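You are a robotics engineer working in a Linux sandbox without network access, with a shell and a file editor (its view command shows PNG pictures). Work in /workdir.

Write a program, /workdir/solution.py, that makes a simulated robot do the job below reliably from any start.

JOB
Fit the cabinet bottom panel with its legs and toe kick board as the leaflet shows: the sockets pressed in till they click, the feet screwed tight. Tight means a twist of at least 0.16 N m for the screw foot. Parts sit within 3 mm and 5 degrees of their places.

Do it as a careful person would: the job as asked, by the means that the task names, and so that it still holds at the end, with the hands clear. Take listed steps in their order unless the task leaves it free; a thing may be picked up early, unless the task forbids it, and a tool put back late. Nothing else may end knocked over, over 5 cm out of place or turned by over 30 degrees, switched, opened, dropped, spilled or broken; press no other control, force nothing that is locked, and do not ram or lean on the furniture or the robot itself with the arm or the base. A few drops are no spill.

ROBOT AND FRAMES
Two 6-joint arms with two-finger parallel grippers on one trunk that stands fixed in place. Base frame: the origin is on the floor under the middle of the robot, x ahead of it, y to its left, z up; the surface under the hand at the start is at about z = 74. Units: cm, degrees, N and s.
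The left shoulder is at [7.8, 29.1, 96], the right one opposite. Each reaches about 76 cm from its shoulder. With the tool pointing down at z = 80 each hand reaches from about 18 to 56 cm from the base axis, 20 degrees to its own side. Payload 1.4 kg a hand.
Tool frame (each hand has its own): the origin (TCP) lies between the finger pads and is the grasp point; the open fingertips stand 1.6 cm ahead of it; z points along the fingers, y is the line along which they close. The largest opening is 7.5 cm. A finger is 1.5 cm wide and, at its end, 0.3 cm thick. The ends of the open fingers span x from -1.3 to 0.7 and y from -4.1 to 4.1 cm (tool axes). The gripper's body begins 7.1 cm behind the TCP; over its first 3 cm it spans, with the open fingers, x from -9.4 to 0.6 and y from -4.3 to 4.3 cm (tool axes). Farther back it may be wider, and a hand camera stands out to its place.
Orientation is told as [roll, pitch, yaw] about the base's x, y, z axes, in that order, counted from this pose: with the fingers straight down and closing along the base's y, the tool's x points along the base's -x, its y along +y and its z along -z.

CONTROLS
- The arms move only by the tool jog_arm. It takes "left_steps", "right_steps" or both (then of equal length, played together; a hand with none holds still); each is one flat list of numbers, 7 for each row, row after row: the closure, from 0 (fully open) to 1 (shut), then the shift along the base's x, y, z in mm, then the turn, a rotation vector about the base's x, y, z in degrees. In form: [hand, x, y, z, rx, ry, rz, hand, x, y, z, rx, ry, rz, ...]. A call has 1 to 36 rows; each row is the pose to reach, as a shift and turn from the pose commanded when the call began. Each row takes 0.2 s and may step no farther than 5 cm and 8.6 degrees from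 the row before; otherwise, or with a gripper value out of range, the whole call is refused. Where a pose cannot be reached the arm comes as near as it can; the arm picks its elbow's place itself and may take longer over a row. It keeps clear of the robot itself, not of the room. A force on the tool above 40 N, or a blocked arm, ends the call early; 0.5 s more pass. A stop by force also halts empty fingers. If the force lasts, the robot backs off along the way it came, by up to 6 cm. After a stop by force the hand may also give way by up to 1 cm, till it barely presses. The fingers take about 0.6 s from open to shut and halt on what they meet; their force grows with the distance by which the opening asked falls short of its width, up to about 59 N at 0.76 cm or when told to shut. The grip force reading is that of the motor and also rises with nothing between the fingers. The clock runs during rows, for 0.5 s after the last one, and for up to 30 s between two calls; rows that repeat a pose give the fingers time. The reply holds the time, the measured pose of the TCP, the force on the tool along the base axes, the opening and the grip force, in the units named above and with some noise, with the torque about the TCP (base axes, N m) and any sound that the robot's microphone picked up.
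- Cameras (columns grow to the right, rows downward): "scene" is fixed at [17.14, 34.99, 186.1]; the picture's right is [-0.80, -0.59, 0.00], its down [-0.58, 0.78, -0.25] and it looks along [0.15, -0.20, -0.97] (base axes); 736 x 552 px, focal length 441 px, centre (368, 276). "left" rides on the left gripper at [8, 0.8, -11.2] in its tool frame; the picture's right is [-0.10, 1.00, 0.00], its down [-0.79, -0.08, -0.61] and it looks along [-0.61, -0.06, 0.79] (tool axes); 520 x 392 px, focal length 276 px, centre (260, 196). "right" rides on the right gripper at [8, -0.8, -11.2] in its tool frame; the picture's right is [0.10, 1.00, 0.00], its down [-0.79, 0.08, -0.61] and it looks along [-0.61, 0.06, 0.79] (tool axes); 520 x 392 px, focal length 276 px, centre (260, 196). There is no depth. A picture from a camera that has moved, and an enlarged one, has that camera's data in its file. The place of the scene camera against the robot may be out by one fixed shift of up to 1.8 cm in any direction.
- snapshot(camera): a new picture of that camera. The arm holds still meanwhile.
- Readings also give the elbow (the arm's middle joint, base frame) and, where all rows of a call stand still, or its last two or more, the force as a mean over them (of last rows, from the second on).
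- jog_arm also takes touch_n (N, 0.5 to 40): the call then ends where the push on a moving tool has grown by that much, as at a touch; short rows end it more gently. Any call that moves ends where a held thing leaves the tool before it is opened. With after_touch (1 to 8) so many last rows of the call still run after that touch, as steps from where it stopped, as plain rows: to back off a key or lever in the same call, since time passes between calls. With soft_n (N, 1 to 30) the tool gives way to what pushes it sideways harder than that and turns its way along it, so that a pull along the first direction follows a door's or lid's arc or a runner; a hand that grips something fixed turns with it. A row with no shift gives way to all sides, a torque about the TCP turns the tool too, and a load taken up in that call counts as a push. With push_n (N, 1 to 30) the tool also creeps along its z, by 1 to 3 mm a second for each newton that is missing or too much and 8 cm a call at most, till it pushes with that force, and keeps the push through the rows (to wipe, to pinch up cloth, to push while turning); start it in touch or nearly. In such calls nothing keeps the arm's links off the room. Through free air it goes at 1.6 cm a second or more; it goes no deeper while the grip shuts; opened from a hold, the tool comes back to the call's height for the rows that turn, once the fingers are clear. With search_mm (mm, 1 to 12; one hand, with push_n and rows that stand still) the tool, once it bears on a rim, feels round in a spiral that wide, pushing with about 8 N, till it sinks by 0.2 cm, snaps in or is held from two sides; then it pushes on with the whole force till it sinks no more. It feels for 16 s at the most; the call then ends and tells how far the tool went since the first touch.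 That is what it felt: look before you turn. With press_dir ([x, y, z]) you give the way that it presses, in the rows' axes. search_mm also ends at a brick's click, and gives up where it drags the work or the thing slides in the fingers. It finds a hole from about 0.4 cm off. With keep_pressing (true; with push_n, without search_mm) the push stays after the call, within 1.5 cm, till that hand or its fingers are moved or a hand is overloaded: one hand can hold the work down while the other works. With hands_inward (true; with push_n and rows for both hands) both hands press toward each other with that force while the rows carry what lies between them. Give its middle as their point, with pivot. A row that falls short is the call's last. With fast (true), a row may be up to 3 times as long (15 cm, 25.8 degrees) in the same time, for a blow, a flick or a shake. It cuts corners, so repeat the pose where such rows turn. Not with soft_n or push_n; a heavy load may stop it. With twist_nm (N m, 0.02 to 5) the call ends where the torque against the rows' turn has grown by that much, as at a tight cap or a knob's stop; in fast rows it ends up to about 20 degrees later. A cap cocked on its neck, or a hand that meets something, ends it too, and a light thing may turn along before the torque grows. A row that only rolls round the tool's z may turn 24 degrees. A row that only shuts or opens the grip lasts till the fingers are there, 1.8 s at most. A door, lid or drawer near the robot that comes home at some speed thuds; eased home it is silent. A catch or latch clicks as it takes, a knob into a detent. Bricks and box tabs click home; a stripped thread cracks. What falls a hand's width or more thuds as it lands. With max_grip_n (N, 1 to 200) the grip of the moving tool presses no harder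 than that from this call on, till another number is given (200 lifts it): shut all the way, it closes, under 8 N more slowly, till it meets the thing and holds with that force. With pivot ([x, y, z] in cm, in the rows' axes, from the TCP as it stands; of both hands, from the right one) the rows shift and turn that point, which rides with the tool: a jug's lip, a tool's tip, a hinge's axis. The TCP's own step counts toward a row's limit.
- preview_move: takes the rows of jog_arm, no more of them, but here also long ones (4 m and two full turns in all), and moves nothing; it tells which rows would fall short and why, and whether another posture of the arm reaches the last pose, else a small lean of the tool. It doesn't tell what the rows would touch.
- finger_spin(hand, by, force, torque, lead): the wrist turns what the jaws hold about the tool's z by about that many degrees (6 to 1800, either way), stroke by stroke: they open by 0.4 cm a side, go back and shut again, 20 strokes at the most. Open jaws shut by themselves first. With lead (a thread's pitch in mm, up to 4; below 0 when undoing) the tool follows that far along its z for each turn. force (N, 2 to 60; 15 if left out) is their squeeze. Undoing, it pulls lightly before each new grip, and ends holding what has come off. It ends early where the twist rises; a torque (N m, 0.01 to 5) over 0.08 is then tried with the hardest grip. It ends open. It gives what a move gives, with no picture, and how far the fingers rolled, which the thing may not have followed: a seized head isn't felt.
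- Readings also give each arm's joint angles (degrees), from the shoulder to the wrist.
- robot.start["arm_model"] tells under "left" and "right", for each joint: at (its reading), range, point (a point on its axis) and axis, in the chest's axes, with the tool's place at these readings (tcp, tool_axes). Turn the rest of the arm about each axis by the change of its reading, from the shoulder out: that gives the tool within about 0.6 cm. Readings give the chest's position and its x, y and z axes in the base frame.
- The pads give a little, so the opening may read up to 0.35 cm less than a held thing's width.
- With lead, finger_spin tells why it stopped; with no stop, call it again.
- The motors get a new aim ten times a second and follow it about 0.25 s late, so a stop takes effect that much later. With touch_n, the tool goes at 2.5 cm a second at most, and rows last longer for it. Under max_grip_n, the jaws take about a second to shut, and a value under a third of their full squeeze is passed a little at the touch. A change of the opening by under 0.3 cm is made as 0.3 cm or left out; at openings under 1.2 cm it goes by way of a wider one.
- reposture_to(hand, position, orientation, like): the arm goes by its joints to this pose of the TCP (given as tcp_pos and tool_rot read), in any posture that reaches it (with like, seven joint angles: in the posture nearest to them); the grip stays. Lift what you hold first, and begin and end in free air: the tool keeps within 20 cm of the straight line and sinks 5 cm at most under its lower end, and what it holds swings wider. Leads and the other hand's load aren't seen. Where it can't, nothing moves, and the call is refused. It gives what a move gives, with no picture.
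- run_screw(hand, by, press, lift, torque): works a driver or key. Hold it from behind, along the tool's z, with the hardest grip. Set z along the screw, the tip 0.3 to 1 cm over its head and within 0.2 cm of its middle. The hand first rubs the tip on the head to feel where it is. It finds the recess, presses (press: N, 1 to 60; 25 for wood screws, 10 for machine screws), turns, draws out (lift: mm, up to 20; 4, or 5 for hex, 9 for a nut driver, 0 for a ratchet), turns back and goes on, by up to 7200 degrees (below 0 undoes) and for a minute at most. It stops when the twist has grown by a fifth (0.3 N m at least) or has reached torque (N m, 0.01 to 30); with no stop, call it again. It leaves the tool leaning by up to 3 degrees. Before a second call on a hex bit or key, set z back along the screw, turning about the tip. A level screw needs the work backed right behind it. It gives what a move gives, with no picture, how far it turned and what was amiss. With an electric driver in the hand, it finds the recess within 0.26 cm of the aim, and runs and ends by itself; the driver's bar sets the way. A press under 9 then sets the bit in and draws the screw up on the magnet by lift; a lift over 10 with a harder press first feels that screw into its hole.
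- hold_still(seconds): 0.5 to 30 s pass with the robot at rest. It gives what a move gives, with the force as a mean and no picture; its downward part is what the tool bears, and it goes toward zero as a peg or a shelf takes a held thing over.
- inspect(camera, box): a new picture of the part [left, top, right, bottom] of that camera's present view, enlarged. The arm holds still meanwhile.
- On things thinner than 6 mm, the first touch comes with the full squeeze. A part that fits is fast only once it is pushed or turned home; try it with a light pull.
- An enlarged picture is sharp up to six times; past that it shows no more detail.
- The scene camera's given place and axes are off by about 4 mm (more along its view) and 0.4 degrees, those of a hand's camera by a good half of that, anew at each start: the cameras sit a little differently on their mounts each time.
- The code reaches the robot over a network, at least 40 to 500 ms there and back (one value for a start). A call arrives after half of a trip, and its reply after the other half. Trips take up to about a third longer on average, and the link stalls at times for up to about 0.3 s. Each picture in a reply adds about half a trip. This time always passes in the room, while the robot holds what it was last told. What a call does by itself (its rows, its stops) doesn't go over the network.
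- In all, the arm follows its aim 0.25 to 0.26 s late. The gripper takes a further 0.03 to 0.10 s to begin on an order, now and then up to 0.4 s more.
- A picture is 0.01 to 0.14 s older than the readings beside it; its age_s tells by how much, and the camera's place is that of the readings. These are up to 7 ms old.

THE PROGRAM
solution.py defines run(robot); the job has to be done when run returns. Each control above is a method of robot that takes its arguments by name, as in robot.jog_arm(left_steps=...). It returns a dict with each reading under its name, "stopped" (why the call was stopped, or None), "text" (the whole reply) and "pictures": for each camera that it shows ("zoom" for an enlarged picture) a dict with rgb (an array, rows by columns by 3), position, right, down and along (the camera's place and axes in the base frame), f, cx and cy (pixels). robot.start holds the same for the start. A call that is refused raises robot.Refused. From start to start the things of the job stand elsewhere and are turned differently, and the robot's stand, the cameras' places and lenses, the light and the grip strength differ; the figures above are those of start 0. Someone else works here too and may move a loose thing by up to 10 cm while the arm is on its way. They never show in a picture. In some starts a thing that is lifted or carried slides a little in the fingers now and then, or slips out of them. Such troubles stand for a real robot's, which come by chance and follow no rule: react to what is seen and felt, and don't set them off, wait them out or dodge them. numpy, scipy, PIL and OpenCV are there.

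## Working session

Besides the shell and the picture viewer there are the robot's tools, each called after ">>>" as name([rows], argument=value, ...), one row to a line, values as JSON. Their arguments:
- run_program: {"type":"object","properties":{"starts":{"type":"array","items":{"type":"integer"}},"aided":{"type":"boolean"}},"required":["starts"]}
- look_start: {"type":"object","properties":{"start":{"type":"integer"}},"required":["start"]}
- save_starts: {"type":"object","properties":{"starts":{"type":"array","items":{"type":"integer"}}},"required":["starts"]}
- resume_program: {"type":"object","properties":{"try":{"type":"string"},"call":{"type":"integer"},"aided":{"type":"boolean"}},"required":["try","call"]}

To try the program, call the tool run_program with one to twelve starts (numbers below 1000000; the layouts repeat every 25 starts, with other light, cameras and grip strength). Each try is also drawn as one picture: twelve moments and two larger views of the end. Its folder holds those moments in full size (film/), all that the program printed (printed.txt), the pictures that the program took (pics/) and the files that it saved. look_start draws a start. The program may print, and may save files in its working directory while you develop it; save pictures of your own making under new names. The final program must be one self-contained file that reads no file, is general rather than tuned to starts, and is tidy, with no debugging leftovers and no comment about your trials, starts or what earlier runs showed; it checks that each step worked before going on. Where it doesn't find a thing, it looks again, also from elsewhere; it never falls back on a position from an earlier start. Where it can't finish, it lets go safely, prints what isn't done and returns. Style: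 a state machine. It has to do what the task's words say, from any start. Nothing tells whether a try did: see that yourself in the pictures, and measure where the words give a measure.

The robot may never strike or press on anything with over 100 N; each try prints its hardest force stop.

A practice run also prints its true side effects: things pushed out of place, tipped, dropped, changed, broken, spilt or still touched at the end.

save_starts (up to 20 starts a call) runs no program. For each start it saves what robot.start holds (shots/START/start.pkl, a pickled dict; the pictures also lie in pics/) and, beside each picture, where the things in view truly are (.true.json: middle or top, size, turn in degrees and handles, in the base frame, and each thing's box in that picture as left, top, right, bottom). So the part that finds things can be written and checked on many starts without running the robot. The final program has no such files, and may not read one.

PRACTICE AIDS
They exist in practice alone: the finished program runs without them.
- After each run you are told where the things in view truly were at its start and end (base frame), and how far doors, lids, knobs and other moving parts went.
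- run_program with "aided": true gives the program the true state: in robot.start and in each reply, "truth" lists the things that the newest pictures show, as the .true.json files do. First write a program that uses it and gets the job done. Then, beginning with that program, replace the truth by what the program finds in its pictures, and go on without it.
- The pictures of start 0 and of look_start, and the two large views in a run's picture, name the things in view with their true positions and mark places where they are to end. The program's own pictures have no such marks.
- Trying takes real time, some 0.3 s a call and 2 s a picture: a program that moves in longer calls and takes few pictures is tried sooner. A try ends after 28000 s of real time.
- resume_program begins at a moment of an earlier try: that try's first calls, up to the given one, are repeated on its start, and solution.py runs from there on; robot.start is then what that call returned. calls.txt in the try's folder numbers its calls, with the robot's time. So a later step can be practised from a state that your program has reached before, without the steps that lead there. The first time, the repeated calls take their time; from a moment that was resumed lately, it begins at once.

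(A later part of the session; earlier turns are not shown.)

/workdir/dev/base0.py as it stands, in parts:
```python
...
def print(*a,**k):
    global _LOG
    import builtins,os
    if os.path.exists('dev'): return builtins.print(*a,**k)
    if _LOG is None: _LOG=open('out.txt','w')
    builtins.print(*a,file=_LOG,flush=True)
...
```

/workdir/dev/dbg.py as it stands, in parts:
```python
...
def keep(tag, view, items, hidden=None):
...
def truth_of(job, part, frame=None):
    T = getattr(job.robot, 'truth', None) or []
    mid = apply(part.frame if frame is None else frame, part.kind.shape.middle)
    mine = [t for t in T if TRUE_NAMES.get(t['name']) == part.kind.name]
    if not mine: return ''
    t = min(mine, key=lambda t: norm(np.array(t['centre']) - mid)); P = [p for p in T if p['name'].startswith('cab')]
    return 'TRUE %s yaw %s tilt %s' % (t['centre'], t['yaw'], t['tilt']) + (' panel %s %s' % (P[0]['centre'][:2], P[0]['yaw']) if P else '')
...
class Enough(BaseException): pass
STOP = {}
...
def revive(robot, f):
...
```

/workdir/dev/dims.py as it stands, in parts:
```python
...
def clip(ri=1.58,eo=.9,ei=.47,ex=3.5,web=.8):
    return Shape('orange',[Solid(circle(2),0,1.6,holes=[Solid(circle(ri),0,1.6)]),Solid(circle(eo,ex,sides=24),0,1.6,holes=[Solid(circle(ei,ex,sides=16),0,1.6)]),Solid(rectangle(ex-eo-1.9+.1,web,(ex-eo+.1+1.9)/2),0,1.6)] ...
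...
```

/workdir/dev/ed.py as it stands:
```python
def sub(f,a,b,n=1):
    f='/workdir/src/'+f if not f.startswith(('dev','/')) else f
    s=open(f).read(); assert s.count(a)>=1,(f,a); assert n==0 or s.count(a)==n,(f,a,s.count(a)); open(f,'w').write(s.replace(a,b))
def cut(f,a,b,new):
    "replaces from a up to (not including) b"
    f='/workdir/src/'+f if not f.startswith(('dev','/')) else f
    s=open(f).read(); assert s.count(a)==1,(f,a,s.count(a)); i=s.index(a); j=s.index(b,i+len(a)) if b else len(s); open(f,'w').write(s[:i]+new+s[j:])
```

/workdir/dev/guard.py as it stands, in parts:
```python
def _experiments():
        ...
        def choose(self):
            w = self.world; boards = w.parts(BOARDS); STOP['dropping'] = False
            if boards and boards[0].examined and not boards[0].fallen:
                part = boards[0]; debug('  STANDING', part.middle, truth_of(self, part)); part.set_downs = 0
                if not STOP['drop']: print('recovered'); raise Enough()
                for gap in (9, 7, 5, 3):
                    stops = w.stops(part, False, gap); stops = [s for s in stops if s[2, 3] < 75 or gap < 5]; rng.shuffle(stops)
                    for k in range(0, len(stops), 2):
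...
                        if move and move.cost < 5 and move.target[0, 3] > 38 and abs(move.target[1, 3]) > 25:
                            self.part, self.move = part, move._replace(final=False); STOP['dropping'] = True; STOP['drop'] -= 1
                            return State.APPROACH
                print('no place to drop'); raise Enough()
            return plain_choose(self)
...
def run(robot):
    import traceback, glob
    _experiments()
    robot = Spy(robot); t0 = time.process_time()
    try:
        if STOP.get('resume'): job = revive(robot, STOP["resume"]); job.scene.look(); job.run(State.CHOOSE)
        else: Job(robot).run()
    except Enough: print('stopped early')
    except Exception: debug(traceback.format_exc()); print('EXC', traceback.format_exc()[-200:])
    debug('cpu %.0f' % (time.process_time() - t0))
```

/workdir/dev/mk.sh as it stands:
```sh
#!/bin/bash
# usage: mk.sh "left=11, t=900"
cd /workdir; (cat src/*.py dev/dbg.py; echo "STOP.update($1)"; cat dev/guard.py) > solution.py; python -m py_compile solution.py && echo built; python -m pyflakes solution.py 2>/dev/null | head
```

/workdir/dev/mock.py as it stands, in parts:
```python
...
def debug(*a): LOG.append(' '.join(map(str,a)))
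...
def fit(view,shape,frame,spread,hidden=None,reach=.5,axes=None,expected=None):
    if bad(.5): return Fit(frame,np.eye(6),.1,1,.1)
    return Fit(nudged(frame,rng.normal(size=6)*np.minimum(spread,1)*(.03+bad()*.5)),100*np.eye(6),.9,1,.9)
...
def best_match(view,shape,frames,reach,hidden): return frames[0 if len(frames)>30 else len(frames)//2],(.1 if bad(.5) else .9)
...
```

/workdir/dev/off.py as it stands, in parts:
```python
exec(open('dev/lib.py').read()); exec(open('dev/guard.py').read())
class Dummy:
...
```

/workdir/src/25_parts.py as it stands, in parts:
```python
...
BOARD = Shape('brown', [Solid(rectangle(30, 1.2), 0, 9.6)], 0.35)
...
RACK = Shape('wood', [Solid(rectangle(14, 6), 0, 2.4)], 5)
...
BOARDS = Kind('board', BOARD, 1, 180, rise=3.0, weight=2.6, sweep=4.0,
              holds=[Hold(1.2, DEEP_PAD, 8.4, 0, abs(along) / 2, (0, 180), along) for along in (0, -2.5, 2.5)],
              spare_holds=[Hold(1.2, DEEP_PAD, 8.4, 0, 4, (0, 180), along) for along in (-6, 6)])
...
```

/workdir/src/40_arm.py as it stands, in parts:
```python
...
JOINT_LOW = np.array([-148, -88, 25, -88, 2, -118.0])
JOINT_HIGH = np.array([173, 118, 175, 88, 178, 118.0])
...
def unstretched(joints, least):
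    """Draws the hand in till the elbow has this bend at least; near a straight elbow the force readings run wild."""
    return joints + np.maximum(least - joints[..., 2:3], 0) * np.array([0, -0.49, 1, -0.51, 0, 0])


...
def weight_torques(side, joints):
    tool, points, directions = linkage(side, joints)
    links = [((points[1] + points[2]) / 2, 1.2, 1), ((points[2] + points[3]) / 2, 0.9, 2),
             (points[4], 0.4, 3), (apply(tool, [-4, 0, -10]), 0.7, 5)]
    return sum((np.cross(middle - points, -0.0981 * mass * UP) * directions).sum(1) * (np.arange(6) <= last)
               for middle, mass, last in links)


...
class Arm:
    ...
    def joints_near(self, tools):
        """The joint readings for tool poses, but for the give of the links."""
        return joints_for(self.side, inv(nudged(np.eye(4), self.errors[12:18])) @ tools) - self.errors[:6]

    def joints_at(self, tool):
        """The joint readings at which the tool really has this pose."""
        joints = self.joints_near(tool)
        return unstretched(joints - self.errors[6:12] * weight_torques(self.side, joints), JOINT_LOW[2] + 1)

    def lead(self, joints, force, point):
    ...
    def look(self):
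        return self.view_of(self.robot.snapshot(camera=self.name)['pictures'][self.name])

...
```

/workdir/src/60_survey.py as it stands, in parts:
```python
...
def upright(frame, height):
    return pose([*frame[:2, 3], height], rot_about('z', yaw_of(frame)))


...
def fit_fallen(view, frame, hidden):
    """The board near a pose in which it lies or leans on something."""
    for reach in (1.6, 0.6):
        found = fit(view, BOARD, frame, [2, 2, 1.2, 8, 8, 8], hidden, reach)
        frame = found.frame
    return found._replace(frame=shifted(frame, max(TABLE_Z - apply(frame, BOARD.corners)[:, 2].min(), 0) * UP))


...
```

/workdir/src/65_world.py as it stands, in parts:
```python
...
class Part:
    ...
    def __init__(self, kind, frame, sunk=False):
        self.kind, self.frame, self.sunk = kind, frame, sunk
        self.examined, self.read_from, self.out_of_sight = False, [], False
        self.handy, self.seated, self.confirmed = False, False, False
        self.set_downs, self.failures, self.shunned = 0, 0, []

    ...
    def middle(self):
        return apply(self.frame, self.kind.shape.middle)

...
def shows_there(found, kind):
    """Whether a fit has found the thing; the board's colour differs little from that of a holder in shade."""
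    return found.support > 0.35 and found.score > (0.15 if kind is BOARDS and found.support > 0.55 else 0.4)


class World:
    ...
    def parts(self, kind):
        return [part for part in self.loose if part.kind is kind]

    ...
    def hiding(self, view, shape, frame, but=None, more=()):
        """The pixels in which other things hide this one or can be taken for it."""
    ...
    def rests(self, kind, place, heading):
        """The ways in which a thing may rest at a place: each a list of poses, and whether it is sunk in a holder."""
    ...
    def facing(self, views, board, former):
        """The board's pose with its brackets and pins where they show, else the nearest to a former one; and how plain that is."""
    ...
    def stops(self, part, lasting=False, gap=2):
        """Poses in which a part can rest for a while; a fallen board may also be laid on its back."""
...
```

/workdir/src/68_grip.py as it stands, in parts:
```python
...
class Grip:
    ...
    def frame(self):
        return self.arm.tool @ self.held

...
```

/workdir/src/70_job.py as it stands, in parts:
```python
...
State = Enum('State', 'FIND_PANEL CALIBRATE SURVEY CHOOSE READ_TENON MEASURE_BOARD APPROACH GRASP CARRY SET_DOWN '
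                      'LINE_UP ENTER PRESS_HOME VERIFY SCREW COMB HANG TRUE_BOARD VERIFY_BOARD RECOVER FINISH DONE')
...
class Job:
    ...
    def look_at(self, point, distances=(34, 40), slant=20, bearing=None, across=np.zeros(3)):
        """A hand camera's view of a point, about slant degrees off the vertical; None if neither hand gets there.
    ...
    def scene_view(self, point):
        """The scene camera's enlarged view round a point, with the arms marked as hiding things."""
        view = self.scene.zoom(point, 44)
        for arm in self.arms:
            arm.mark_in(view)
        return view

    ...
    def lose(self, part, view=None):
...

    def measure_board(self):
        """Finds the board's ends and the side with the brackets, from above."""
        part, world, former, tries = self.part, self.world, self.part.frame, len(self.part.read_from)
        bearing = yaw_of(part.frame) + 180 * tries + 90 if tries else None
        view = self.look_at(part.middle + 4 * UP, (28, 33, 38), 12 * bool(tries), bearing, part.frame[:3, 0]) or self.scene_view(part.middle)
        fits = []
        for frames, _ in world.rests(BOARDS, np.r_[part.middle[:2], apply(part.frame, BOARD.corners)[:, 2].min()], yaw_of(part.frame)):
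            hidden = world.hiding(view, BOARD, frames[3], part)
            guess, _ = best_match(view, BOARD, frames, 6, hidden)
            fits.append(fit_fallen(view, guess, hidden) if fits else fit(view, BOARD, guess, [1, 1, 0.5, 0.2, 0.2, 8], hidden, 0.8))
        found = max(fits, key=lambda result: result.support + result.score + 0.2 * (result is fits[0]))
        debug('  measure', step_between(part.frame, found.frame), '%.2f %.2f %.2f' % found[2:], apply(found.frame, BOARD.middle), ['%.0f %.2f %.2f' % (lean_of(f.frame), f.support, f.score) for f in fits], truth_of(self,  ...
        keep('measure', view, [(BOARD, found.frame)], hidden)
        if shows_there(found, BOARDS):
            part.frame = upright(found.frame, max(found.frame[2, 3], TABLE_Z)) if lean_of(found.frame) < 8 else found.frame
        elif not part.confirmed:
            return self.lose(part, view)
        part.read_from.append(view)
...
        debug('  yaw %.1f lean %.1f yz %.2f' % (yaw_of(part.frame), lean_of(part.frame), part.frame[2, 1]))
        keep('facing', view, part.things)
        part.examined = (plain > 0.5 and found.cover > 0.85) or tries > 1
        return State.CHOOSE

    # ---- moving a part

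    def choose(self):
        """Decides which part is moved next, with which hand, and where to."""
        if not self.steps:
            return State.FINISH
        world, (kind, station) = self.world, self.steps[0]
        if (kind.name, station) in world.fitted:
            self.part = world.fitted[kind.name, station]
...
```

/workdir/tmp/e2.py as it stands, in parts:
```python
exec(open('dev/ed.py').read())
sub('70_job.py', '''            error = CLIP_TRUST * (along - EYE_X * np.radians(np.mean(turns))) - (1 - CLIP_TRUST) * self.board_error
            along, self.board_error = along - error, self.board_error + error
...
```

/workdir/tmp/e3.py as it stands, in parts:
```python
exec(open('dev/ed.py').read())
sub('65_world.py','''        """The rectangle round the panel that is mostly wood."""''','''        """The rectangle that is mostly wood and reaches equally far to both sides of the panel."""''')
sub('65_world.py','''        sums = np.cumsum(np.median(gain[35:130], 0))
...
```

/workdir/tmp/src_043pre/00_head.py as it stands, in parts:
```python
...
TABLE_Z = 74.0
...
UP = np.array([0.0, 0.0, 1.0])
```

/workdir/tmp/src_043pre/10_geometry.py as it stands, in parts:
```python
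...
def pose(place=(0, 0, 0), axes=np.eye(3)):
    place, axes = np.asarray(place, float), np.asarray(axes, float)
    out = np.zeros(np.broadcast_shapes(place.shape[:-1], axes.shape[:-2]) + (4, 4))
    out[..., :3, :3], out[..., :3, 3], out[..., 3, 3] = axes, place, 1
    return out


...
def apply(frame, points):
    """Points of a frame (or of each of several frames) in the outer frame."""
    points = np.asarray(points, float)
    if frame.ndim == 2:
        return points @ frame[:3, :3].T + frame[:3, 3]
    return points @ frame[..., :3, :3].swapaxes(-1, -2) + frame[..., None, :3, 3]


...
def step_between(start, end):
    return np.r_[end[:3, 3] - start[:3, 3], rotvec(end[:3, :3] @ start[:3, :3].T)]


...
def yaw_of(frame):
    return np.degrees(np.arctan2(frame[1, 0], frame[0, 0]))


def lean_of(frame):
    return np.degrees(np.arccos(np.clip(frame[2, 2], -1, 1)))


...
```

```bash
cd /workdir && python - <<'E'
exec(open('dev/ed.py').read())
sub('40_arm.py','''        """The joint readings at which the tool really has this pose."""
        joints = self.joints_near(tool)
        return unstretched(joints - self.errors[6:12] * weight_torques(self.side, joints), JOINT_LOW[2] + 1)
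''','''        """The joint readings at which the tool really has this pose, as far as their ranges allow."""
        joints = self.joints_near(tool)
        joints = unstretched(joints - self.errors[6:12] * weight_torques(self.side, joints), JOINT_LOW[2] + 1)
        return np.clip(joints, JOINT_LOW + 1, JOINT_HIGH - 1)
''')
cut('70_job.py','''    def measure_board(self):''','''    # ---- moving a part''','''    def measure_board(self):
        """Finds the board's ends and how it lies from above, and if need be from both sides where its brackets are."""
        part, world, former, tries = self.part, self.world, self.part.frame, len(self.part.read_from)
        side = (22, yaw_of(former) + 180 * tries - 90, former[:3, 0] / 4) if tries else (0, None, former[:3, 0])
        view = self.look_at(part.middle + 4 * UP, (28, 33, 38), *side) or self.scene_view(part.middle)
        fits = []
        for frames, _ in world.rests(BOARDS, np.r_[part.middle[:2], apply(former, BOARD.corners)[:, 2].min()], yaw_of(former)):
            hidden = world.hiding(view, BOARD, frames[3], part)
            guess, _ = best_match(view, BOARD, frames, 6, hidden)
            fits.append(fit_fallen(view, guess, hidden) if fits else fit(view, BOARD, guess, [1, 1, 0.5, 0.2, 0.2, 8], hidden, 0.8))
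        found = max(fits, key=lambda result: result.support + result.score + 0.2 * (result is fits[0]))
        debug('  measure', step_between(part.frame, found.frame), '%.2f %.2f %.2f' % found[2:], apply(found.frame, BOARD.middle), ['%.0f %.2f %.2f' % (lean_of(f.frame), f.support, f.score) for f in fits], truth_of(self, part))
        keep('measure', view, [(BOARD, found.frame)], hidden)
        if not (shows_there(found, BOARDS) or part.confirmed or tries):
            return self.lose(part, view)
        if shows_there(found, BOARDS) and (found.cover > part.cover or not tries):
            part.frame = upright(found.frame, max(found.frame[2, 3], TABLE_Z)) if lean_of(found.frame) < 8 else found.frame
            part.cover = found.cover
        part.read_from.append(view)
        part.frame, plain = world.facing(part.read_from, part, former)
        debug('  yaw %.1f lean %.1f yz %.2f' % (yaw_of(part.frame), lean_of(part.frame), part.frame[2, 1]))
        keep('facing', view, part.things)
        part.examined = ((plain > 0.5 or part.face_down) and part.cover > 0.85) or tries > 1
        return State.CHOOSE

''')
sub('65_world.py',"        self.examined, self.read_from, self.out_of_sight = False, [], False\n","        self.examined, self.read_from, self.cover, self.out_of_sight = False, [], 0.0, False\n")
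sub('dev/guard.py',"move.cost < 5 and move.target[0, 3] > 38 and","move.cost < 5 and 53 > move.target[0, 3] > 33 and")
sub('dev/guard.py',"abs(move.target[1, 3]) > 25:","abs(move.target[1, 3]) > 12:")
E
grep -n "def mock\|^def \|^class " dev/mock.py | head; sh dev/mk.sh "t=700, drop=3, setbacks=6"; python - <<'E'
# which layouts have room for a drop
exec(open('/workdir/dev/off.py').read())
for f in sorted(glob.glob('runs/04[23]_start*'))+sorted(glob.glob('runs/033_start*')):
    js=sorted(glob.glob(f+'/s*_J.pkl'))
    if not js: continue
    j=revive(Dummy(),js[0]); w=j.world
    if not w.parts(BOARDS): continue
    b=w.parts(BOARDS)[0]; w.racks=[(RACK,upright(b.frame,TABLE_Z))]
    print(f[5:],[sum(53>s[0,3]>33 and s[2,3]<75 for s in w.stops(b,False,g)) for g in (9,7,5)],end='; ')
E
```

```text
4:def bad(k=1): return rng.random()<RATE*k
5:def debug(*a): LOG.append(' '.join(map(str,a)))
6:class Mock:
37:def fit(view,shape,frame,spread,hidden=None,reach=.5,axes=None,expected=None):
40:def match(view,shape,frame,reach,hidden): return (.1 if bad(.5) else .9),np.zeros(2)
41:def best_match(view,shape,frames,reach,hidden): return frames[0 if len(frames)>30 else len(frames)//2],(.1 if bad(.5) else .9)
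43:def aim_for(self,tool,force,point):
47:def press(self,height,force,rows=4,place=None):
52:def push(self,places,forces,point=None):
60:def lose(self,part,view=None):
built
042_start200 [0, 0, np.int64(0)]; 042_start201 [0, 0, np.int64(0)]; 042_start203 [0, 0, 0]; 042_start205 [np.int64(2), np.int64(4), np.int64(4)]; 042_start207 [0, np.int64(0), np.int64(0)]; 042_start209 [0, np.int64(0), np.int64(2)]; 042_start210 [0, 0, np.int64(0)]; 042_start211 [np.int64(0), np.int64(0), np.int64(2)]; 042_start215 [0, 0, np.int64(2)]; 042_start216 [np.int64(0), np.int64(2), np.int64(4)]; 042_start217 [0, 0, np.int64(0)]; 042_start218 [0, 0, 0]; 043_start1 [0, 0, np.int64(0)]; 043_start17 [0, 0, np.int64(0)]; 043_start4 [0, 0, 0]; 043_start6 [0, np.int64(0), np.int64(2)]; 033_start152 [0, np.int64(0), np.int64(0)]; 033_start154 [0, 0, 0]; 033_start156 [0, np.int64(0), np.int64(2)]; 033_start158 [0, 0, np.int64(0)]; 033_start162 [0, 0, np.int64(0)]; 033_start163 [np.int64(0), np.int64(2), np.int64(4)]; 033_start164 [0, np.int64(0), np.int64(2)]; 033_start45 [0, np.int64(0), np.int64(0)]; 033_start46 [0, np.int64(0), np.int64(0)]; 033_start47 [np.int64(0), np.int64(0), np.int64(6)]; 033_start48 [0, 0, np.int64(2)]; 033_start49 [0, np.int64(0), np.int64(2)]; 
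```

```bash
cd /workdir && python - <<'E'
exec(open('dev/ed.py').read())
sub('dev/guard.py',"if not STOP['drop']: print('recovered'); raise Enough()","if not STOP['drop'] and STOP.get('resume'): return plain_choose(self)\n                if not STOP['drop']: print('recovered'); raise Enough()")
sub('dev/guard.py',"53 > move.target[0, 3] > 33 and","55 > move.target[0, 3] > 30 and")
sub('dev/guard.py','''job = revive(robot, STOP["resume"]); job.scene.look();''','''job = revive(robot, STOP["resume"]); job.world.racks = job.world.racks or [(RACK, upright(p.frame, TABLE_Z)) for p in job.world.parts(BOARDS)]; job.scene.look();''')
E
sh dev/mk.sh "t=2100, resume='/workdir/runs/042_start217/s0657_J.pkl'"
```

```text
built
```

>>> resume_program(try="042_start217", call=657)

```text
start 217: the program ran to its end; ended at 1489 s after 90 calls; force stops 0; side effects: none; picture: runs/045_start217/film.png
truly, at the start (base frame, cm): plinth leg middle [56.9, 13.3, 77.8], turned 76.0 degrees; plinth leg middle [21.0, -24.3, 77.8], turned 120.0 degrees; plinth leg middle [51.0, -12.2, 78.0], turned -90.0 degrees; plinth leg middle [61.9, -10.7, 77.8], turned -95.0 degrees; kick clip middle [30.7, 38.1, 74.8], turned -91.0 degrees; kick clip middle [31.6, 31.0, 74.8], turned 55.0 degrees; toe kick board middle [42.6, -31.1, 79.4], turned -9.0 degrees; leg socket middle [33.2, 53.8, 75.8], turned -179.0 degrees; screw foot middle [23.6, 6.5, 75.6], turned 112.0 degrees; leg socket middle [22.8, 38.5, 75.8], turned -88.0 degrees; screw foot middle [23.0, -9.9, 75.6], turned -93.0 degrees; leg socket middle [59.9, 27.0, 75.8], turned -59.0 degrees; screw foot middle [55.5, -22.0, 75.7], turned 77.0 degrees; leg socket middle [50.3, 54.2, 75.8], turned -176.0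 degrees; screw foot middle [36.1, -20.2, 75.8], turned -90.0 degrees; cabinet bottom panel middle [39.9, 10.0, 74.9], turned -90.0 degrees
truly, at the end (base frame, cm): plinth leg middle [46.4, 20.4, 80.6], turned 91.0 degrees; plinth leg middle [34.8, -0.7, 80.6], turned -89.0 degrees; plinth leg middle [46.6, -0.6, 80.6], turned -89.0 degrees; kick clip middle [33.4, 20.2, 79.2], turned -88.0 degrees; kick clip middle [33.5, -0.8, 79.2], turned -88.0 degrees; toe kick board middle [30.1, 9.7, 80.6], turned -90.0 degrees; leg socket middle [46.4, 20.4, 76.6], turned 91.0 degrees; screw foot middle [46.4, 20.4, 84.5], turned 162.0 degrees; leg socket middle [46.6, -0.6, 76.6], turned 91.0 degrees; screw foot middle [34.8, -0.7, 84.5], turned -17.0 degrees; leg socket middle [34.6, 20.3, 76.6], turned -89.0 degrees; screw foot middle [46.6, -0.6, 84.5], turned 132.0 degrees; leg socket middle [34.8, -0.7, 76.6], turned 91.0 degrees; screw foot middle [34.6, 20.3, 84.5], turned -93.0 degrees
All parts are fitted.
```

```bash
cd /workdir; cat runs/045_start217/out.txt | grep -v "== \|panel \[\|cand \|  W \| by \|push \|resync\|missing\|inhand\|arrived" | sed "s/\['0[^]]*\]//" | tr -s ' ' | cut -c1-170 | head -50
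```

```text
[661 1347] measure [-0.06 -0.07 0.41 0.02 0.5 -0.45] 0.97 1.00 0.83 [ 43.22 -31.85 79.32] 
[661 1347] facing [ 0.37 -0.62]
[661 1347] yaw -9.6 lean 0.0 yz 0.00
[661 1347] move board [ 43.22 -31.88 79.32] lean 0 False right (1.2, (-1.0, -1.0), 8.4, 0) tilt 0 cost 5.0 False [ 25.13 -24.84 74. ]
[663 1350] seen [-0.02 0.08 0. -0.42 0.07 0.02] 0.81 0.56 0.77 
[665 1354] grasp [ 0.03 -0.04 0.09 0.13 -0.37 0.11] 1.18 [-0.02 -0.03 -0.01 0.22 0.03 0.11]
[666 1355] lifted [-0.07 0.03 0.02 0.05 0.17 0.01] F -0.0
[667 1358] reply jog_arm {'stopped': 'stopped in row 7 (right hand): the held thing left the tool; the commanded pose is now the measured one'}
[667 1358] SETBACK the right arm was stopped: stopped in row 7 (right hand): the held thing left the tool; the commanded pose is now the measured one
[673 1363] facing [-0.41 1.66 0.33 -1.23]
[675 1377] measure [ 0.5 0.11 1.32 0.52 1.74 -0.16] 0.80 0.86 0.80 [ 36.56 -28.22 80.14] ['1 0.80 0.80', '89 0.65 0.31', '72 0.58 0.30', '54 0.47 0.33', '12 0.43 0.43', '
[675 1377] facing [ 0.7 -0.14 -0.44 -0. ]
[675 1377] yaw -36.6 lean 0.0 yz 0.00
[675 1377] move board [ 36.61 -28.17 80.14] lean 0 False right (1.2, (-1.0, -1.0), 8.4, 0) tilt 0 cost 5.0 False [ 25.04 -24.89 74. ]
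[677 1381] seen [ 0.03 0.08 0.01 0.05 -0.04 0.48] 0.85 0.55 0.71 
[679 1385] grasp [-0.02 0. 0.11 0.12 0.02 -0.26] 1.18 [-0.09 0.05 -0.05 0.28 -0.11 -0.36]
[680 1386] lifted [ 0.14 0.01 0. 0.26 0.19 -0.06] F -1.3
[684 1393] level [ 0. -0. -0.24 -0. -0.31 -0. ]
[685 1394] press -0.03 0 -> [-0.48 -0.05 -0.09 0.03 0.27 -0.05] F -0.0 1.18
[688 1398] put 0.71 [ 25.04 -24.89 78.8 ] 
[690 1402] measure [-0.31 1.74 -0.58 -0.03 0.1 -0.14] 0.97 0.64 0.89 [ 24.74 -23.15 78.22] 
[690 1402] facing [ 0.07 -0.1 -0.41 -0.03]
[690 1402] yaw -90.1 lean 0.0 yz 0.00
[692 1404] measure [-0. -0.06 -0.53 -0.03 0.11 0. ] 0.96 0.69 0.89 [ 24.74 -23.21 78.27] 
[692 1404] facing [ 0.07 -0.16 -0.76 -0.03]
[692 1404] yaw -90.1 lean 0.0 yz 0.00
[694 1407] measure [ 0.01 -0.08 -0.52 -0.04 0.1 -0.16] 0.96 0.71 0.89 [ 24.74 -23.29 78.28] 
[694 1407] facing [ 0.07 -0.22 -1.13 -0.03]
[694 1407] yaw -90.3 lean 0.0 yz 0.00
[694 1407] move board [ 24.73 -23.29 78.8 ] lean 0 False right (1.2, (-1.0, -1.0), 8.4, 0) tilt 15 cost 0.6 True [29.82 10.15 75.8 ]
[696 1411] seen [-0.18 -0.01 0. -0.01 -0.19 -0.06] 0.89 0.65 0.68 
[698 1415] grasp [-0.1 -0. -0.08 -0.1 -0.17 -0.08] 1.18 [-0.12 -0.05 -0.13 -0.29 -0.05 -0.06]
[699 1416] lifted [0.01 0.08 0.04 0.2 0.02 0.18] F -0.0
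[702 1423] board [-0.11 -0.35 -0. -0.05 -0.44 0.3 ] 0.56 0.30 0.50 [ 0.1 -4.25 2.75 0.35 -0.42 0.25] TRUE no panel
[705 1428] level [ 0. 0. 0.01 -0. -0.05 0. ]
[706 1428] board [ 0.01 -0.04 -0. -0.01 -0.07 -0.27] 0.78 0.30 0.54 [ 0.47 -3.93 -0. -0.01 0.08 -0.26] TRUE no panel
[718 1446] over 
[720 1450] HANG 0 [ 0.34 -0.2 0.07] 
[722 1451] board [-0.04 -0.06 -0. -0.12 0.29 0.15] 0.70 0.29 0.48 [-0.13 -0.27 0.47 -0.23 0.6 0.14] TRUE no panel
[723 1453] TRUED [ 0.03 -0.02 0.12] [ 0.23 -0.01 0.19] 
[724 1454] press 0.12 0 -> [-0.1 -0.11 0.03 -0.16 0.21 0.24] F -0.0 1.18
[729 1462] board [ 0.07 -0.16 -0.01 -0.04 -0.13 0.02] 0.84 1.00 0.68 [ 0.11 -0.15 -0.01 -0.04 -0.13 0.02] TRUE no panel
[729 1462] turn 3 3.0 0.11 0.00
[729 1462] turn 6 2.8 0.14 0.01
[729 1462] VERIFY 0.17 0.11 0.02 error -0.02 [3. 2.81] TRUE no panel
[729 1462] move board [30. 10.05 80.59] lean 0 False left (1.2, (-1.0, -1.0), 8.4, 0) tilt 15 cost 0.6 True [29.9 10.2 75.8]
[732 1469] seen [-0.29 -0.02 0. -0.03 1.48 -0.1 ] 0.86 0.69 0.69 
[734 1472] grasp [-0.07 0.15 -0.06 -0.18 0.19 -0.24] 1.18 [-0.07 0.13 -0.12 0.03 0.19 -0.34]
[736 1473] board [ 0.01 0.15 -0. 0.24 -0.32 0.07] 0.72 0.25 0.46 [-0.14 0.18 0.32 0.05 -0.02 -0.38] TRUE no panel
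[741 1480] TRUED [ 0.03 -0.05 0.1 ] [-0.17 -0.03 -0.06] 
```

```bash
cd /workdir && sh dev/mk.sh "t=2200, drop=3, setbacks=8, resume='/workdir/runs/042_start217/s0657_J.pkl'"
```

```text
built
```

>>> resume_program(try="042_start217", call=657, aided=true)

```text
start 217: the program ran to its end; ended at 1628 s after 147 calls; force stops 0; side effects: none; picture: runs/046_start217/film.png
truly, at the start (base frame, cm): plinth leg middle [56.9, 13.3, 77.8], turned 76.0 degrees; plinth leg middle [21.0, -24.3, 77.8], turned 120.0 degrees; plinth leg middle [51.0, -12.2, 78.0], turned -90.0 degrees; plinth leg middle [61.9, -10.7, 77.8], turned -95.0 degrees; kick clip middle [30.7, 38.1, 74.8], turned -91.0 degrees; kick clip middle [31.6, 31.0, 74.8], turned 55.0 degrees; toe kick board middle [42.6, -31.1, 79.4], turned -9.0 degrees; leg socket middle [33.2, 53.8, 75.8], turned -179.0 degrees; screw foot middle [23.6, 6.5, 75.6], turned 112.0 degrees; leg socket middle [22.8, 38.5, 75.8], turned -88.0 degrees; screw foot middle [23.0, -9.9, 75.6], turned -93.0 degrees; leg socket middle [59.9, 27.0, 75.8], turned -59.0 degrees; screw foot middle [55.5, -22.0, 75.7], turned 77.0 degrees; leg socket middle [50.3, 54.2, 75.8], turned -176.0 degrees; screw foot middle [36.1, -20.2, 75.8], turned -90.0 degrees; cabinet bottom panel middle [39.9, 10.0, 74.9], turned -90.0 degrees
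truly, at the end (base frame, cm): plinth leg middle [46.4, 20.4, 80.6], turned 91.0 degrees; plinth leg middle [34.8, -0.7, 80.6], turned -92.0 degrees; plinth leg middle [46.6, -0.6, 80.6], turned -89.0 degrees; kick clip middle [33.3, 20.3, 79.2], turned -90.0 degrees; kick clip middle [33.6, -0.7, 79.2], turned -89.0 degrees; toe kick board middle [30.0, 9.8, 80.6], turned -89.0 degrees; leg socket middle [46.4, 20.4, 76.6], turned 91.0 degrees; screw foot middle [46.4, 20.4, 84.5], turned 162.0 degrees; leg socket middle [46.6, -0.6, 76.6], turned 91.0 degrees; screw foot middle [34.8, -0.7, 84.5], turned -19.0 degrees; leg socket middle [34.6, 20.3, 76.6], turned -89.0 degrees; screw foot middle [46.6, -0.6, 84.5], turned 132.0 degrees; leg socket middle [34.8, -0.7, 76.6], turned 91.0 degrees; screw foot middle [34.5, 20.3, 84.5], turned -94.0 degrees
All parts are fitted.
```

```bash
cd /workdir; grep -v "== \|panel \[\|cand \|  W \| by \|push \|resync\|missing\|inhand\|arrived" runs/046_start217/out.txt | sed "s/\['0[^]]*\]//" | tr -s ' ' | cut -c1-170 | tail -70; wc -l src/*.py
```

```text
[678 1387] yaw -18.2 lean 89.5 yz 1.00
[678 1387] move board [ 39. -16.6 76.38] lean 89 False right (1.6, (-0.15, 0.9), 4.85, -9) tilt 37 cost 10.1 False [37.54 -9.84 75.8 ]
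[680 1394] seen [-0. 0.27 -0.05 0.83 -0.43 -0.03] 0.77 0.68 0.65 TRUE [38.1, -17.1, 77.4] yaw -18.0 tilt 90
[682 1398] grasp [-0.02 -0. -0.07 0.03 -0. -0.04] 1.55 [-0.06 -0.03 -0.11 -0.18 0. -0.11]
[683 1399] lifted [ 0.1 0.07 -0.01 -0. -0.32 0.31] F -0.6
[688 1412] level [ 0. -0. 0.21 -0. -0.37 -0. ]
[689 1414] press -0.00 0 -> [-0.14 0.14 -0.09 0.02 -0.01 -0.06] F -0.0 1.55
[692 1416] put 0.62 [37.54 -9.84 80.6 ] TRUE [36.5, -11.5, 80.6] yaw -180.0 tilt 0
[695 1422] measure [-0.11 -0.09 -0.08 -0.04 -0.07 0.13] 0.83 1.00 0.70 [37.43 -9.92 80.52] TRUE [36.5, -11.5, 80.6] yaw -180.0 tilt 0
[695 1422] facing [ 1.06 -0.15 -0.64 0.39]
[695 1422] yaw -179.9 lean 0.0 yz 0.00
[695 1422] STANDING [37.43 -9.93 80.52] TRUE [36.5, -11.5, 80.6] yaw -180.0 tilt 0
[698 1431] seen [ 0.03 -0.12 0.01 -0.38 -0.02 0.04] 0.72 0.70 0.33 TRUE [36.5, -11.5, 80.6] yaw -180.0 tilt 0
[700 1435] grasp [-0.01 0.2 0.1 -0.54 -0.42 -0.1 ] 1.18 [ 0.01 0.16 -0.08 -0.35 -0.21 -0.03]
[701 1436] lifted [-0.11 0.13 -0.13 -0.55 -0.21 -0.1 ] F 1.2
[702 1442] DROP -1 [32.27 52.64 74. ] -75.00000000000001
[705 1447] SETBACK dropped
[711 1453] facing [-1.51 0.03 -0.03 -0.96]
[713 1464] measure [ 9.53 1.21 -0.13 -27.84 177.45 2.04] 0.99 1.00 0.89 [36.69 54.36 76.92] TRUE [35.5, 53.7, 75.6] yaw -81.0 tilt 90
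[713 1464] facing [-0.93 -0.03 0.07 -1.19]
[713 1464] yaw -81.3 lean 90.5 yz -1.00
[713 1464] move board [37.79 54.53 76.68] lean 66 False left (1.2, (-1.0, -1.0), 8.6, 0) tilt 66 cost 15.9 False [24.98 5.1 74. ]
[716 1476] grasp [ 0.16 0.06 0.12 0.07 -0.16 -0.06] 1.18 [ 0.58 0.71 1.14 0.07 -2.24 0.66]
[717 1478] lifted [ 0.02 -0.04 0.04 0. -0.35 -0.37] F -0.4
[722 1492] level [ 0. 0. 0.82 -0. -0.68 0. ]
[723 1494] level [ 0. 0. 0.02 -0. -0.01 0. ]
[724 1495] press -0.01 0 -> [ 0.09 -1.05 -0.01 0.02 0.18 0.22] F -0.0 1.18
[729 1501] facing [ 0.76 -0.24 -0.81 0.48]
[729 1501] yaw -89.9 lean 0.0 yz 0.00
[731 1504] facing [ 1.38 -0.39 -1.49 0.84]
[731 1504] yaw -89.9 lean 0.0 yz 0.00
[735 1511] grasp [ 0.02 -0.07 0.13 -0.22 -0.24 -0.25] 1.18 [ 0.06 0.07 0.06 -0.02 -0.14 -0.13]
[736 1513] lifted [-0.12 0.16 0.05 0.54 0.18 0.22] F 0.0
[738 1522] DROP 1 [37.25 55.16 74. ] 150.0
[741 1527] SETBACK dropped
[747 1533] facing [-0.12 -0.03 0.01 0.93]
[749 1542] measure [-0.13 -0.15 -0.01 -0.73 0.17 -0.18] 1.00 1.00 0.92 [40. 59.49 74.85] TRUE [38.8, 58.8, 75.6] yaw -30.0 tilt 90
[749 1542] facing [ 0.75 -0.03 -0.03 -0.01]
[749 1542] yaw -30.1 lean 90.3 yz 1.00
[749 1542] move board [40. 59.49 74.85] lean 90 False left (1.6, (-0.15, 0.9), 4.85, -9) tilt 42 cost 10.1 False [32.33 37.64 74. ]
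[751 1546] seen [ 0.1 0.1 -0.16 0.77 -0.29 0.35] 0.96 0.68 0.89 TRUE [38.8, 58.8, 75.6] yaw -30.0 tilt 90
[753 1549] grasp [-0.09 -0.04 0.12 0.07 0.27 -0.02] 1.55 [-0.04 0.04 0.12 -0.1 0.19 0.04]
[754 1550] lifted [-0.01 0.08 0.01 0.32 0.3 0.02] F -0.0
[758 1561] level [ 0. 0. -0.07 0. -0.45 -0. ]
[759 1562] press 0.01 0 -> [-0.03 0.18 0. 0.15 0.2 -0.21] F 0.0 1.55
[762 1565] put 0.79 [32.33 37.64 78.8 ] TRUE [30.2, 37.7, 78.8] yaw 60.0 tilt 0
[764 1568] measure [-0.02 0.23 -0.02 0.16 0.21 -0.05] 0.97 0.99 0.82 [32.33 37.85 78.78] TRUE [30.2, 37.7, 78.8] yaw 60.0 tilt 0
[764 1568] facing [ 0.24 -0.63 -1.22 -0.15]
[764 1568] yaw 59.9 lean 0.0 yz 0.00
[766 1573] measure [-0.07 -0.14 0.02 0.05 -0.12 -0.25] 0.89 1.00 0.82 [32.23 37.72 78.82] TRUE [30.2, 37.7, 78.8] yaw 60.0 tilt 0
[766 1573] facing [ 0.84 -0.63 -1.22 -0.17]
[766 1573] yaw 59.7 lean 0.0 yz 0.00
[766 1573] STANDING [32.24 37.72 78.82] TRUE [30.2, 37.7, 78.8] yaw 60.0 tilt 0
[766 1573] move board [32.24 37.72 78.82] lean 0 False left (1.2, (-1.0, -1.0), 8.4, 0) tilt 15 cost 0.6 True [30.05 10.13 75.8 ]
[768 1577] seen [ 0.08 -0.04 0. -0.38 -0.67 0.15] 0.93 0.69 0.70 TRUE [30.2, 37.7, 78.8] yaw 60.0 tilt 0
[770 1581] grasp [-0.06 0.14 0.06 0.42 0.03 -0.03] 1.18 [-0.11 0.16 0.02 0.06 0.02 0.01]
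[771 1582] lifted [-0.13 0.03 -0.06 -0.16 0.24 0.02] F 0.0
[774 1591] board [ 0.04 0.02 -0. 0.14 -0.63 0.02] 0.82 0.24 0.52 [ 0.43 -4.11 2.77 -0.1 -0.79 -0.11] TRUE B -9.0 -4.0 7.7 /-1 tilt 1 | c -6.0 -10.4 3.4 /-1 | c -5.8 10.5 
[777 1596] level [ 0. 0. -0.06 -0. 0.38 -0. ]
[778 1596] board [ 0.1 -0. -0.01 0.03 -0.1 0.02] 0.75 0.28 0.46 [ 0.39 -3.84 -0.01 0.03 0.07 -0.16] TRUE B -9.0 -3.8 4.8 /-1 | c -6.0 -10.4 3.4 /-1 | c -5.8 10.5 3.4 /1 |
[791 1612] over TRUE B -9.2 -0.1 6.4 /0 | c -6.0 -10.5 3.4 /3 | c -5.8 10.5 3.4 /3 | f -4.8 -10.4 8.6 | f -4.6 10.6 8.6
[794 1615] HANG 0 [ 0.25 -0.04 -0.06] TRUE B -9.3 -0.1 4.8 /0 | c -6.1 -10.5 3.4 /3 | c -5.9 10.5 3.4 /2 | f -4.8 -10.4 8.7 | f -4.6 10.6 8.6
[796 1616] board [ 0.02 -0. -0. -0.03 0.07 -0.54] 0.68 0.24 0.48 [-0.06 0.15 0.19 0.28 0.43 -0.43] TRUE B -9.4 0.2 5.0 /0 tilt 1 | c -6.1 -10.4 3.4 /-1 | c -5.9 10.6 3.4 
[798 1619] TRUED [ 0.05 -0.02 0.02] [-0.13 0.02 -0.13] TRUE B -9.3 0.1 4.8 /0 | c -6.0 -10.4 3.4 /0 | c -5.9 10.6 3.4 /0 | f -4.8 -10.4 8.7 | f -4.6 10.6 8.7
[799 1620] press 0.02 0 -> [-0.08 0.01 -0.03 -0.04 0.12 -0.15] F -0.0 1.18
[804 1628] board [-0.1 0.02 -0.01 0.01 0.02 0.38] 0.82 1.00 0.72 [-0.06 0.02 -0.01 0.01 0.02 0.37] TRUE B -9.4 0.2 4.8 /0 | c -6.0 -10.4 3.4 /0 | c -5.9 10.6 3.4 /-1 | f 
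[804 1628] turn 0 0.2 0.21 0.00
[804 1628] turn 3 1.1 0.20 0.01
[804 1628] VERIFY 0.03 -0.06 0.37 error -0.05 [0.22 1.12] TRUE B -9.4 0.2 4.8 /0 | c -6.0 -10.4 3.4 /0 | c -5.9 10.6 3.4 /-1 | f -4.8 -10.4 8.7 | f -4.7 10.6 8.7
[804 1628] cpu 55
    18 src/00_head.py
    76 src/10_geometry.py
    94 src/20_shapes.py
    83 src/25_parts.py
   184 src/30_vision.py
   275 src/40_arm.py
   268 src/50_plan.py
   153 src/60_survey.py
   344 src/65_world.py
   214 src/68_grip.py
   797 src/70_job.py
  2506 total
```

```bash
cd /workdir; cat dev/mk.sh; cat dev/guard.py | head -150; ls dev
```

```text
#!/bin/bash
# usage: mk.sh "left=11, t=900"
cd /workdir; (cat src/*.py dev/dbg.py; echo "STOP.update($1)"; cat dev/guard.py) > solution.py; python -m py_compile solution.py && echo built; python -m pyflakes solution.py 2>/dev/null | head
def _experiments():
    if STOP.get('noscrew'):
        def screw(self):
            self.steps.pop(0); return State.CHOOSE
        Job.screw = screw
    if STOP.get('naive'):
        global overrun
        wise = overrun; plain_leave = Job.leave
        overrun = lambda *a: -1 if STOP['naive'] else wise(*a)
        def leave(self, pressed=True):
            STOP['naive'] = 0; return plain_leave(self, pressed)
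        Job.leave = leave
    if STOP.get('nudge'):
        plain_approach = Job.approach
        def approach(self):
            if STOP['nudge']:
                x, y, a = STOP['nudge'].pop(0); old = self.world.panel
                self.world.place_panel(shifted(old, [x, y, 0]) @ turn('z', a)); debug('  NUDGE', x, y, a)
                if self.move.final: self.move = self.move._replace(target=self.world.panel @ inv(old) @ self.move.target)
            return plain_approach(self)
        Job.approach = approach
    if STOP.get('drop'):
        STEPS[:] = STEPS[-1:]; plain_choose, plain_down = Job.choose, Job.set_down; rng = np.random.default_rng(int(time.time()))
        def choose(self):
            w = self.world; boards = w.parts(BOARDS); STOP['dropping'] = False
            if boards and boards[0].examined and not boards[0].fallen:
                part = boards[0]; debug('  STANDING', part.middle, truth_of(self, part)); part.set_downs = 0
                if not STOP['drop'] and STOP.get('resume'): return plain_choose(self)
                if not STOP['drop']: print('recovered'); raise Enough()
                for gap in (9, 7, 5, 3):
                    stops = w.stops(part, False, gap); stops = [s for s in stops if s[2, 3] < 75 or gap < 5]; rng.shuffle(stops)
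                    for k in range(0, len(stops), 2):
                        move = choose_move(self.arms, part, stops[k:k + 2], [], w.obstacles(part))
                        if move and move.cost < 5 and 55 > move.target[0, 3] > 30 and abs(move.target[1, 3]) > 12:
                            self.part, self.move = part, move._replace(final=False); STOP['dropping'] = True; STOP['drop'] -= 1
                            return State.APPROACH
                print('no place to drop'); raise Enough()
            return plain_choose(self)
        def set_down(self):
            if not STOP['dropping']: return plain_down(self)
            g = self.grip; way = -1 if STOP['drop'] % 2 else 1; debug('  DROP', way, g.goal[:3, 3], yaw_of(g.goal))
            g.arm.line(g.tool_at(np.r_[4 * UP, 12 * way * g.goal[:3, 0]])); g.arm.weight = 0; g.arm.open_to(7.5); g.arm.play([g.arm.aim] * 3)
            g.arm.line(shifted(g.arm.tool, 4 * UP)); self.setbacks = 0; self.searches = 0
            raise Setback('dropped')
        Job.choose, Job.set_down = choose, set_down
    if STOP.get('steps'): STEPS[:] = [STEPS[k] for k in STOP['steps']]
    if STOP.get('again'):
        plain = Job.verify_board
        def verify_board(self):
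            state = plain(self)
            if not self.steps and STOP['again']:
                STOP['again'] -= 1; self.steps.append((BOARDS, 2)); self.world.loose.append(self.world.fitted.pop(('board', 2)))
                self.part.set_downs = 1
            return state
        Job.verify_board = verify_board
        plain_hang = Job.hang
        def hang(self):
            global PIN_GAP
            if STOP.get('sabotage') and not STOP['again']:
                STOP['sabotage'] = 0; PIN_GAP = -0.1 if CLOCK['n'] % 2 else 2.66; debug('  SABOTAGE', PIN_GAP)
            try: return plain_hang(self)
            finally: PIN_GAP = 1.28
        Job.hang = hang
def run(robot):
    import traceback, glob
    _experiments()
    robot = Spy(robot); t0 = time.process_time()
    try:
        if STOP.get('resume'): job = revive(robot, STOP["resume"]); job.world.racks = job.world.racks or [(RACK, upright(p.frame, TABLE_Z)) for p in job.world.parts(BOARDS)]; job.scene.look(); job.run(State.CHOOSE)
        else: Job(robot).run()
    except Enough: print('stopped early')
    except Exception: debug(traceback.format_exc()); print('EXC', traceback.format_exc()[-200:])
    debug('cpu %.0f' % (time.process_time() - t0))
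base0.py
bseg.sh
cal1.py
cal2.py
data.py
dbg.py
dims.py
dims2.py
dims3.py
e1.py
e2.py
e3.py
e4.py
e5.py
ed.py
exp_land.py
fing.py
fr.py
fr2.py
guard.py
kin0.py
lib.py
log.py
m_panel.py
mk.sh
mock.py
off.py
seg.sh
t1.py
t_ik.py
x0.py
x1.py
x2.py
x3.py
x4.py
x5.py
```

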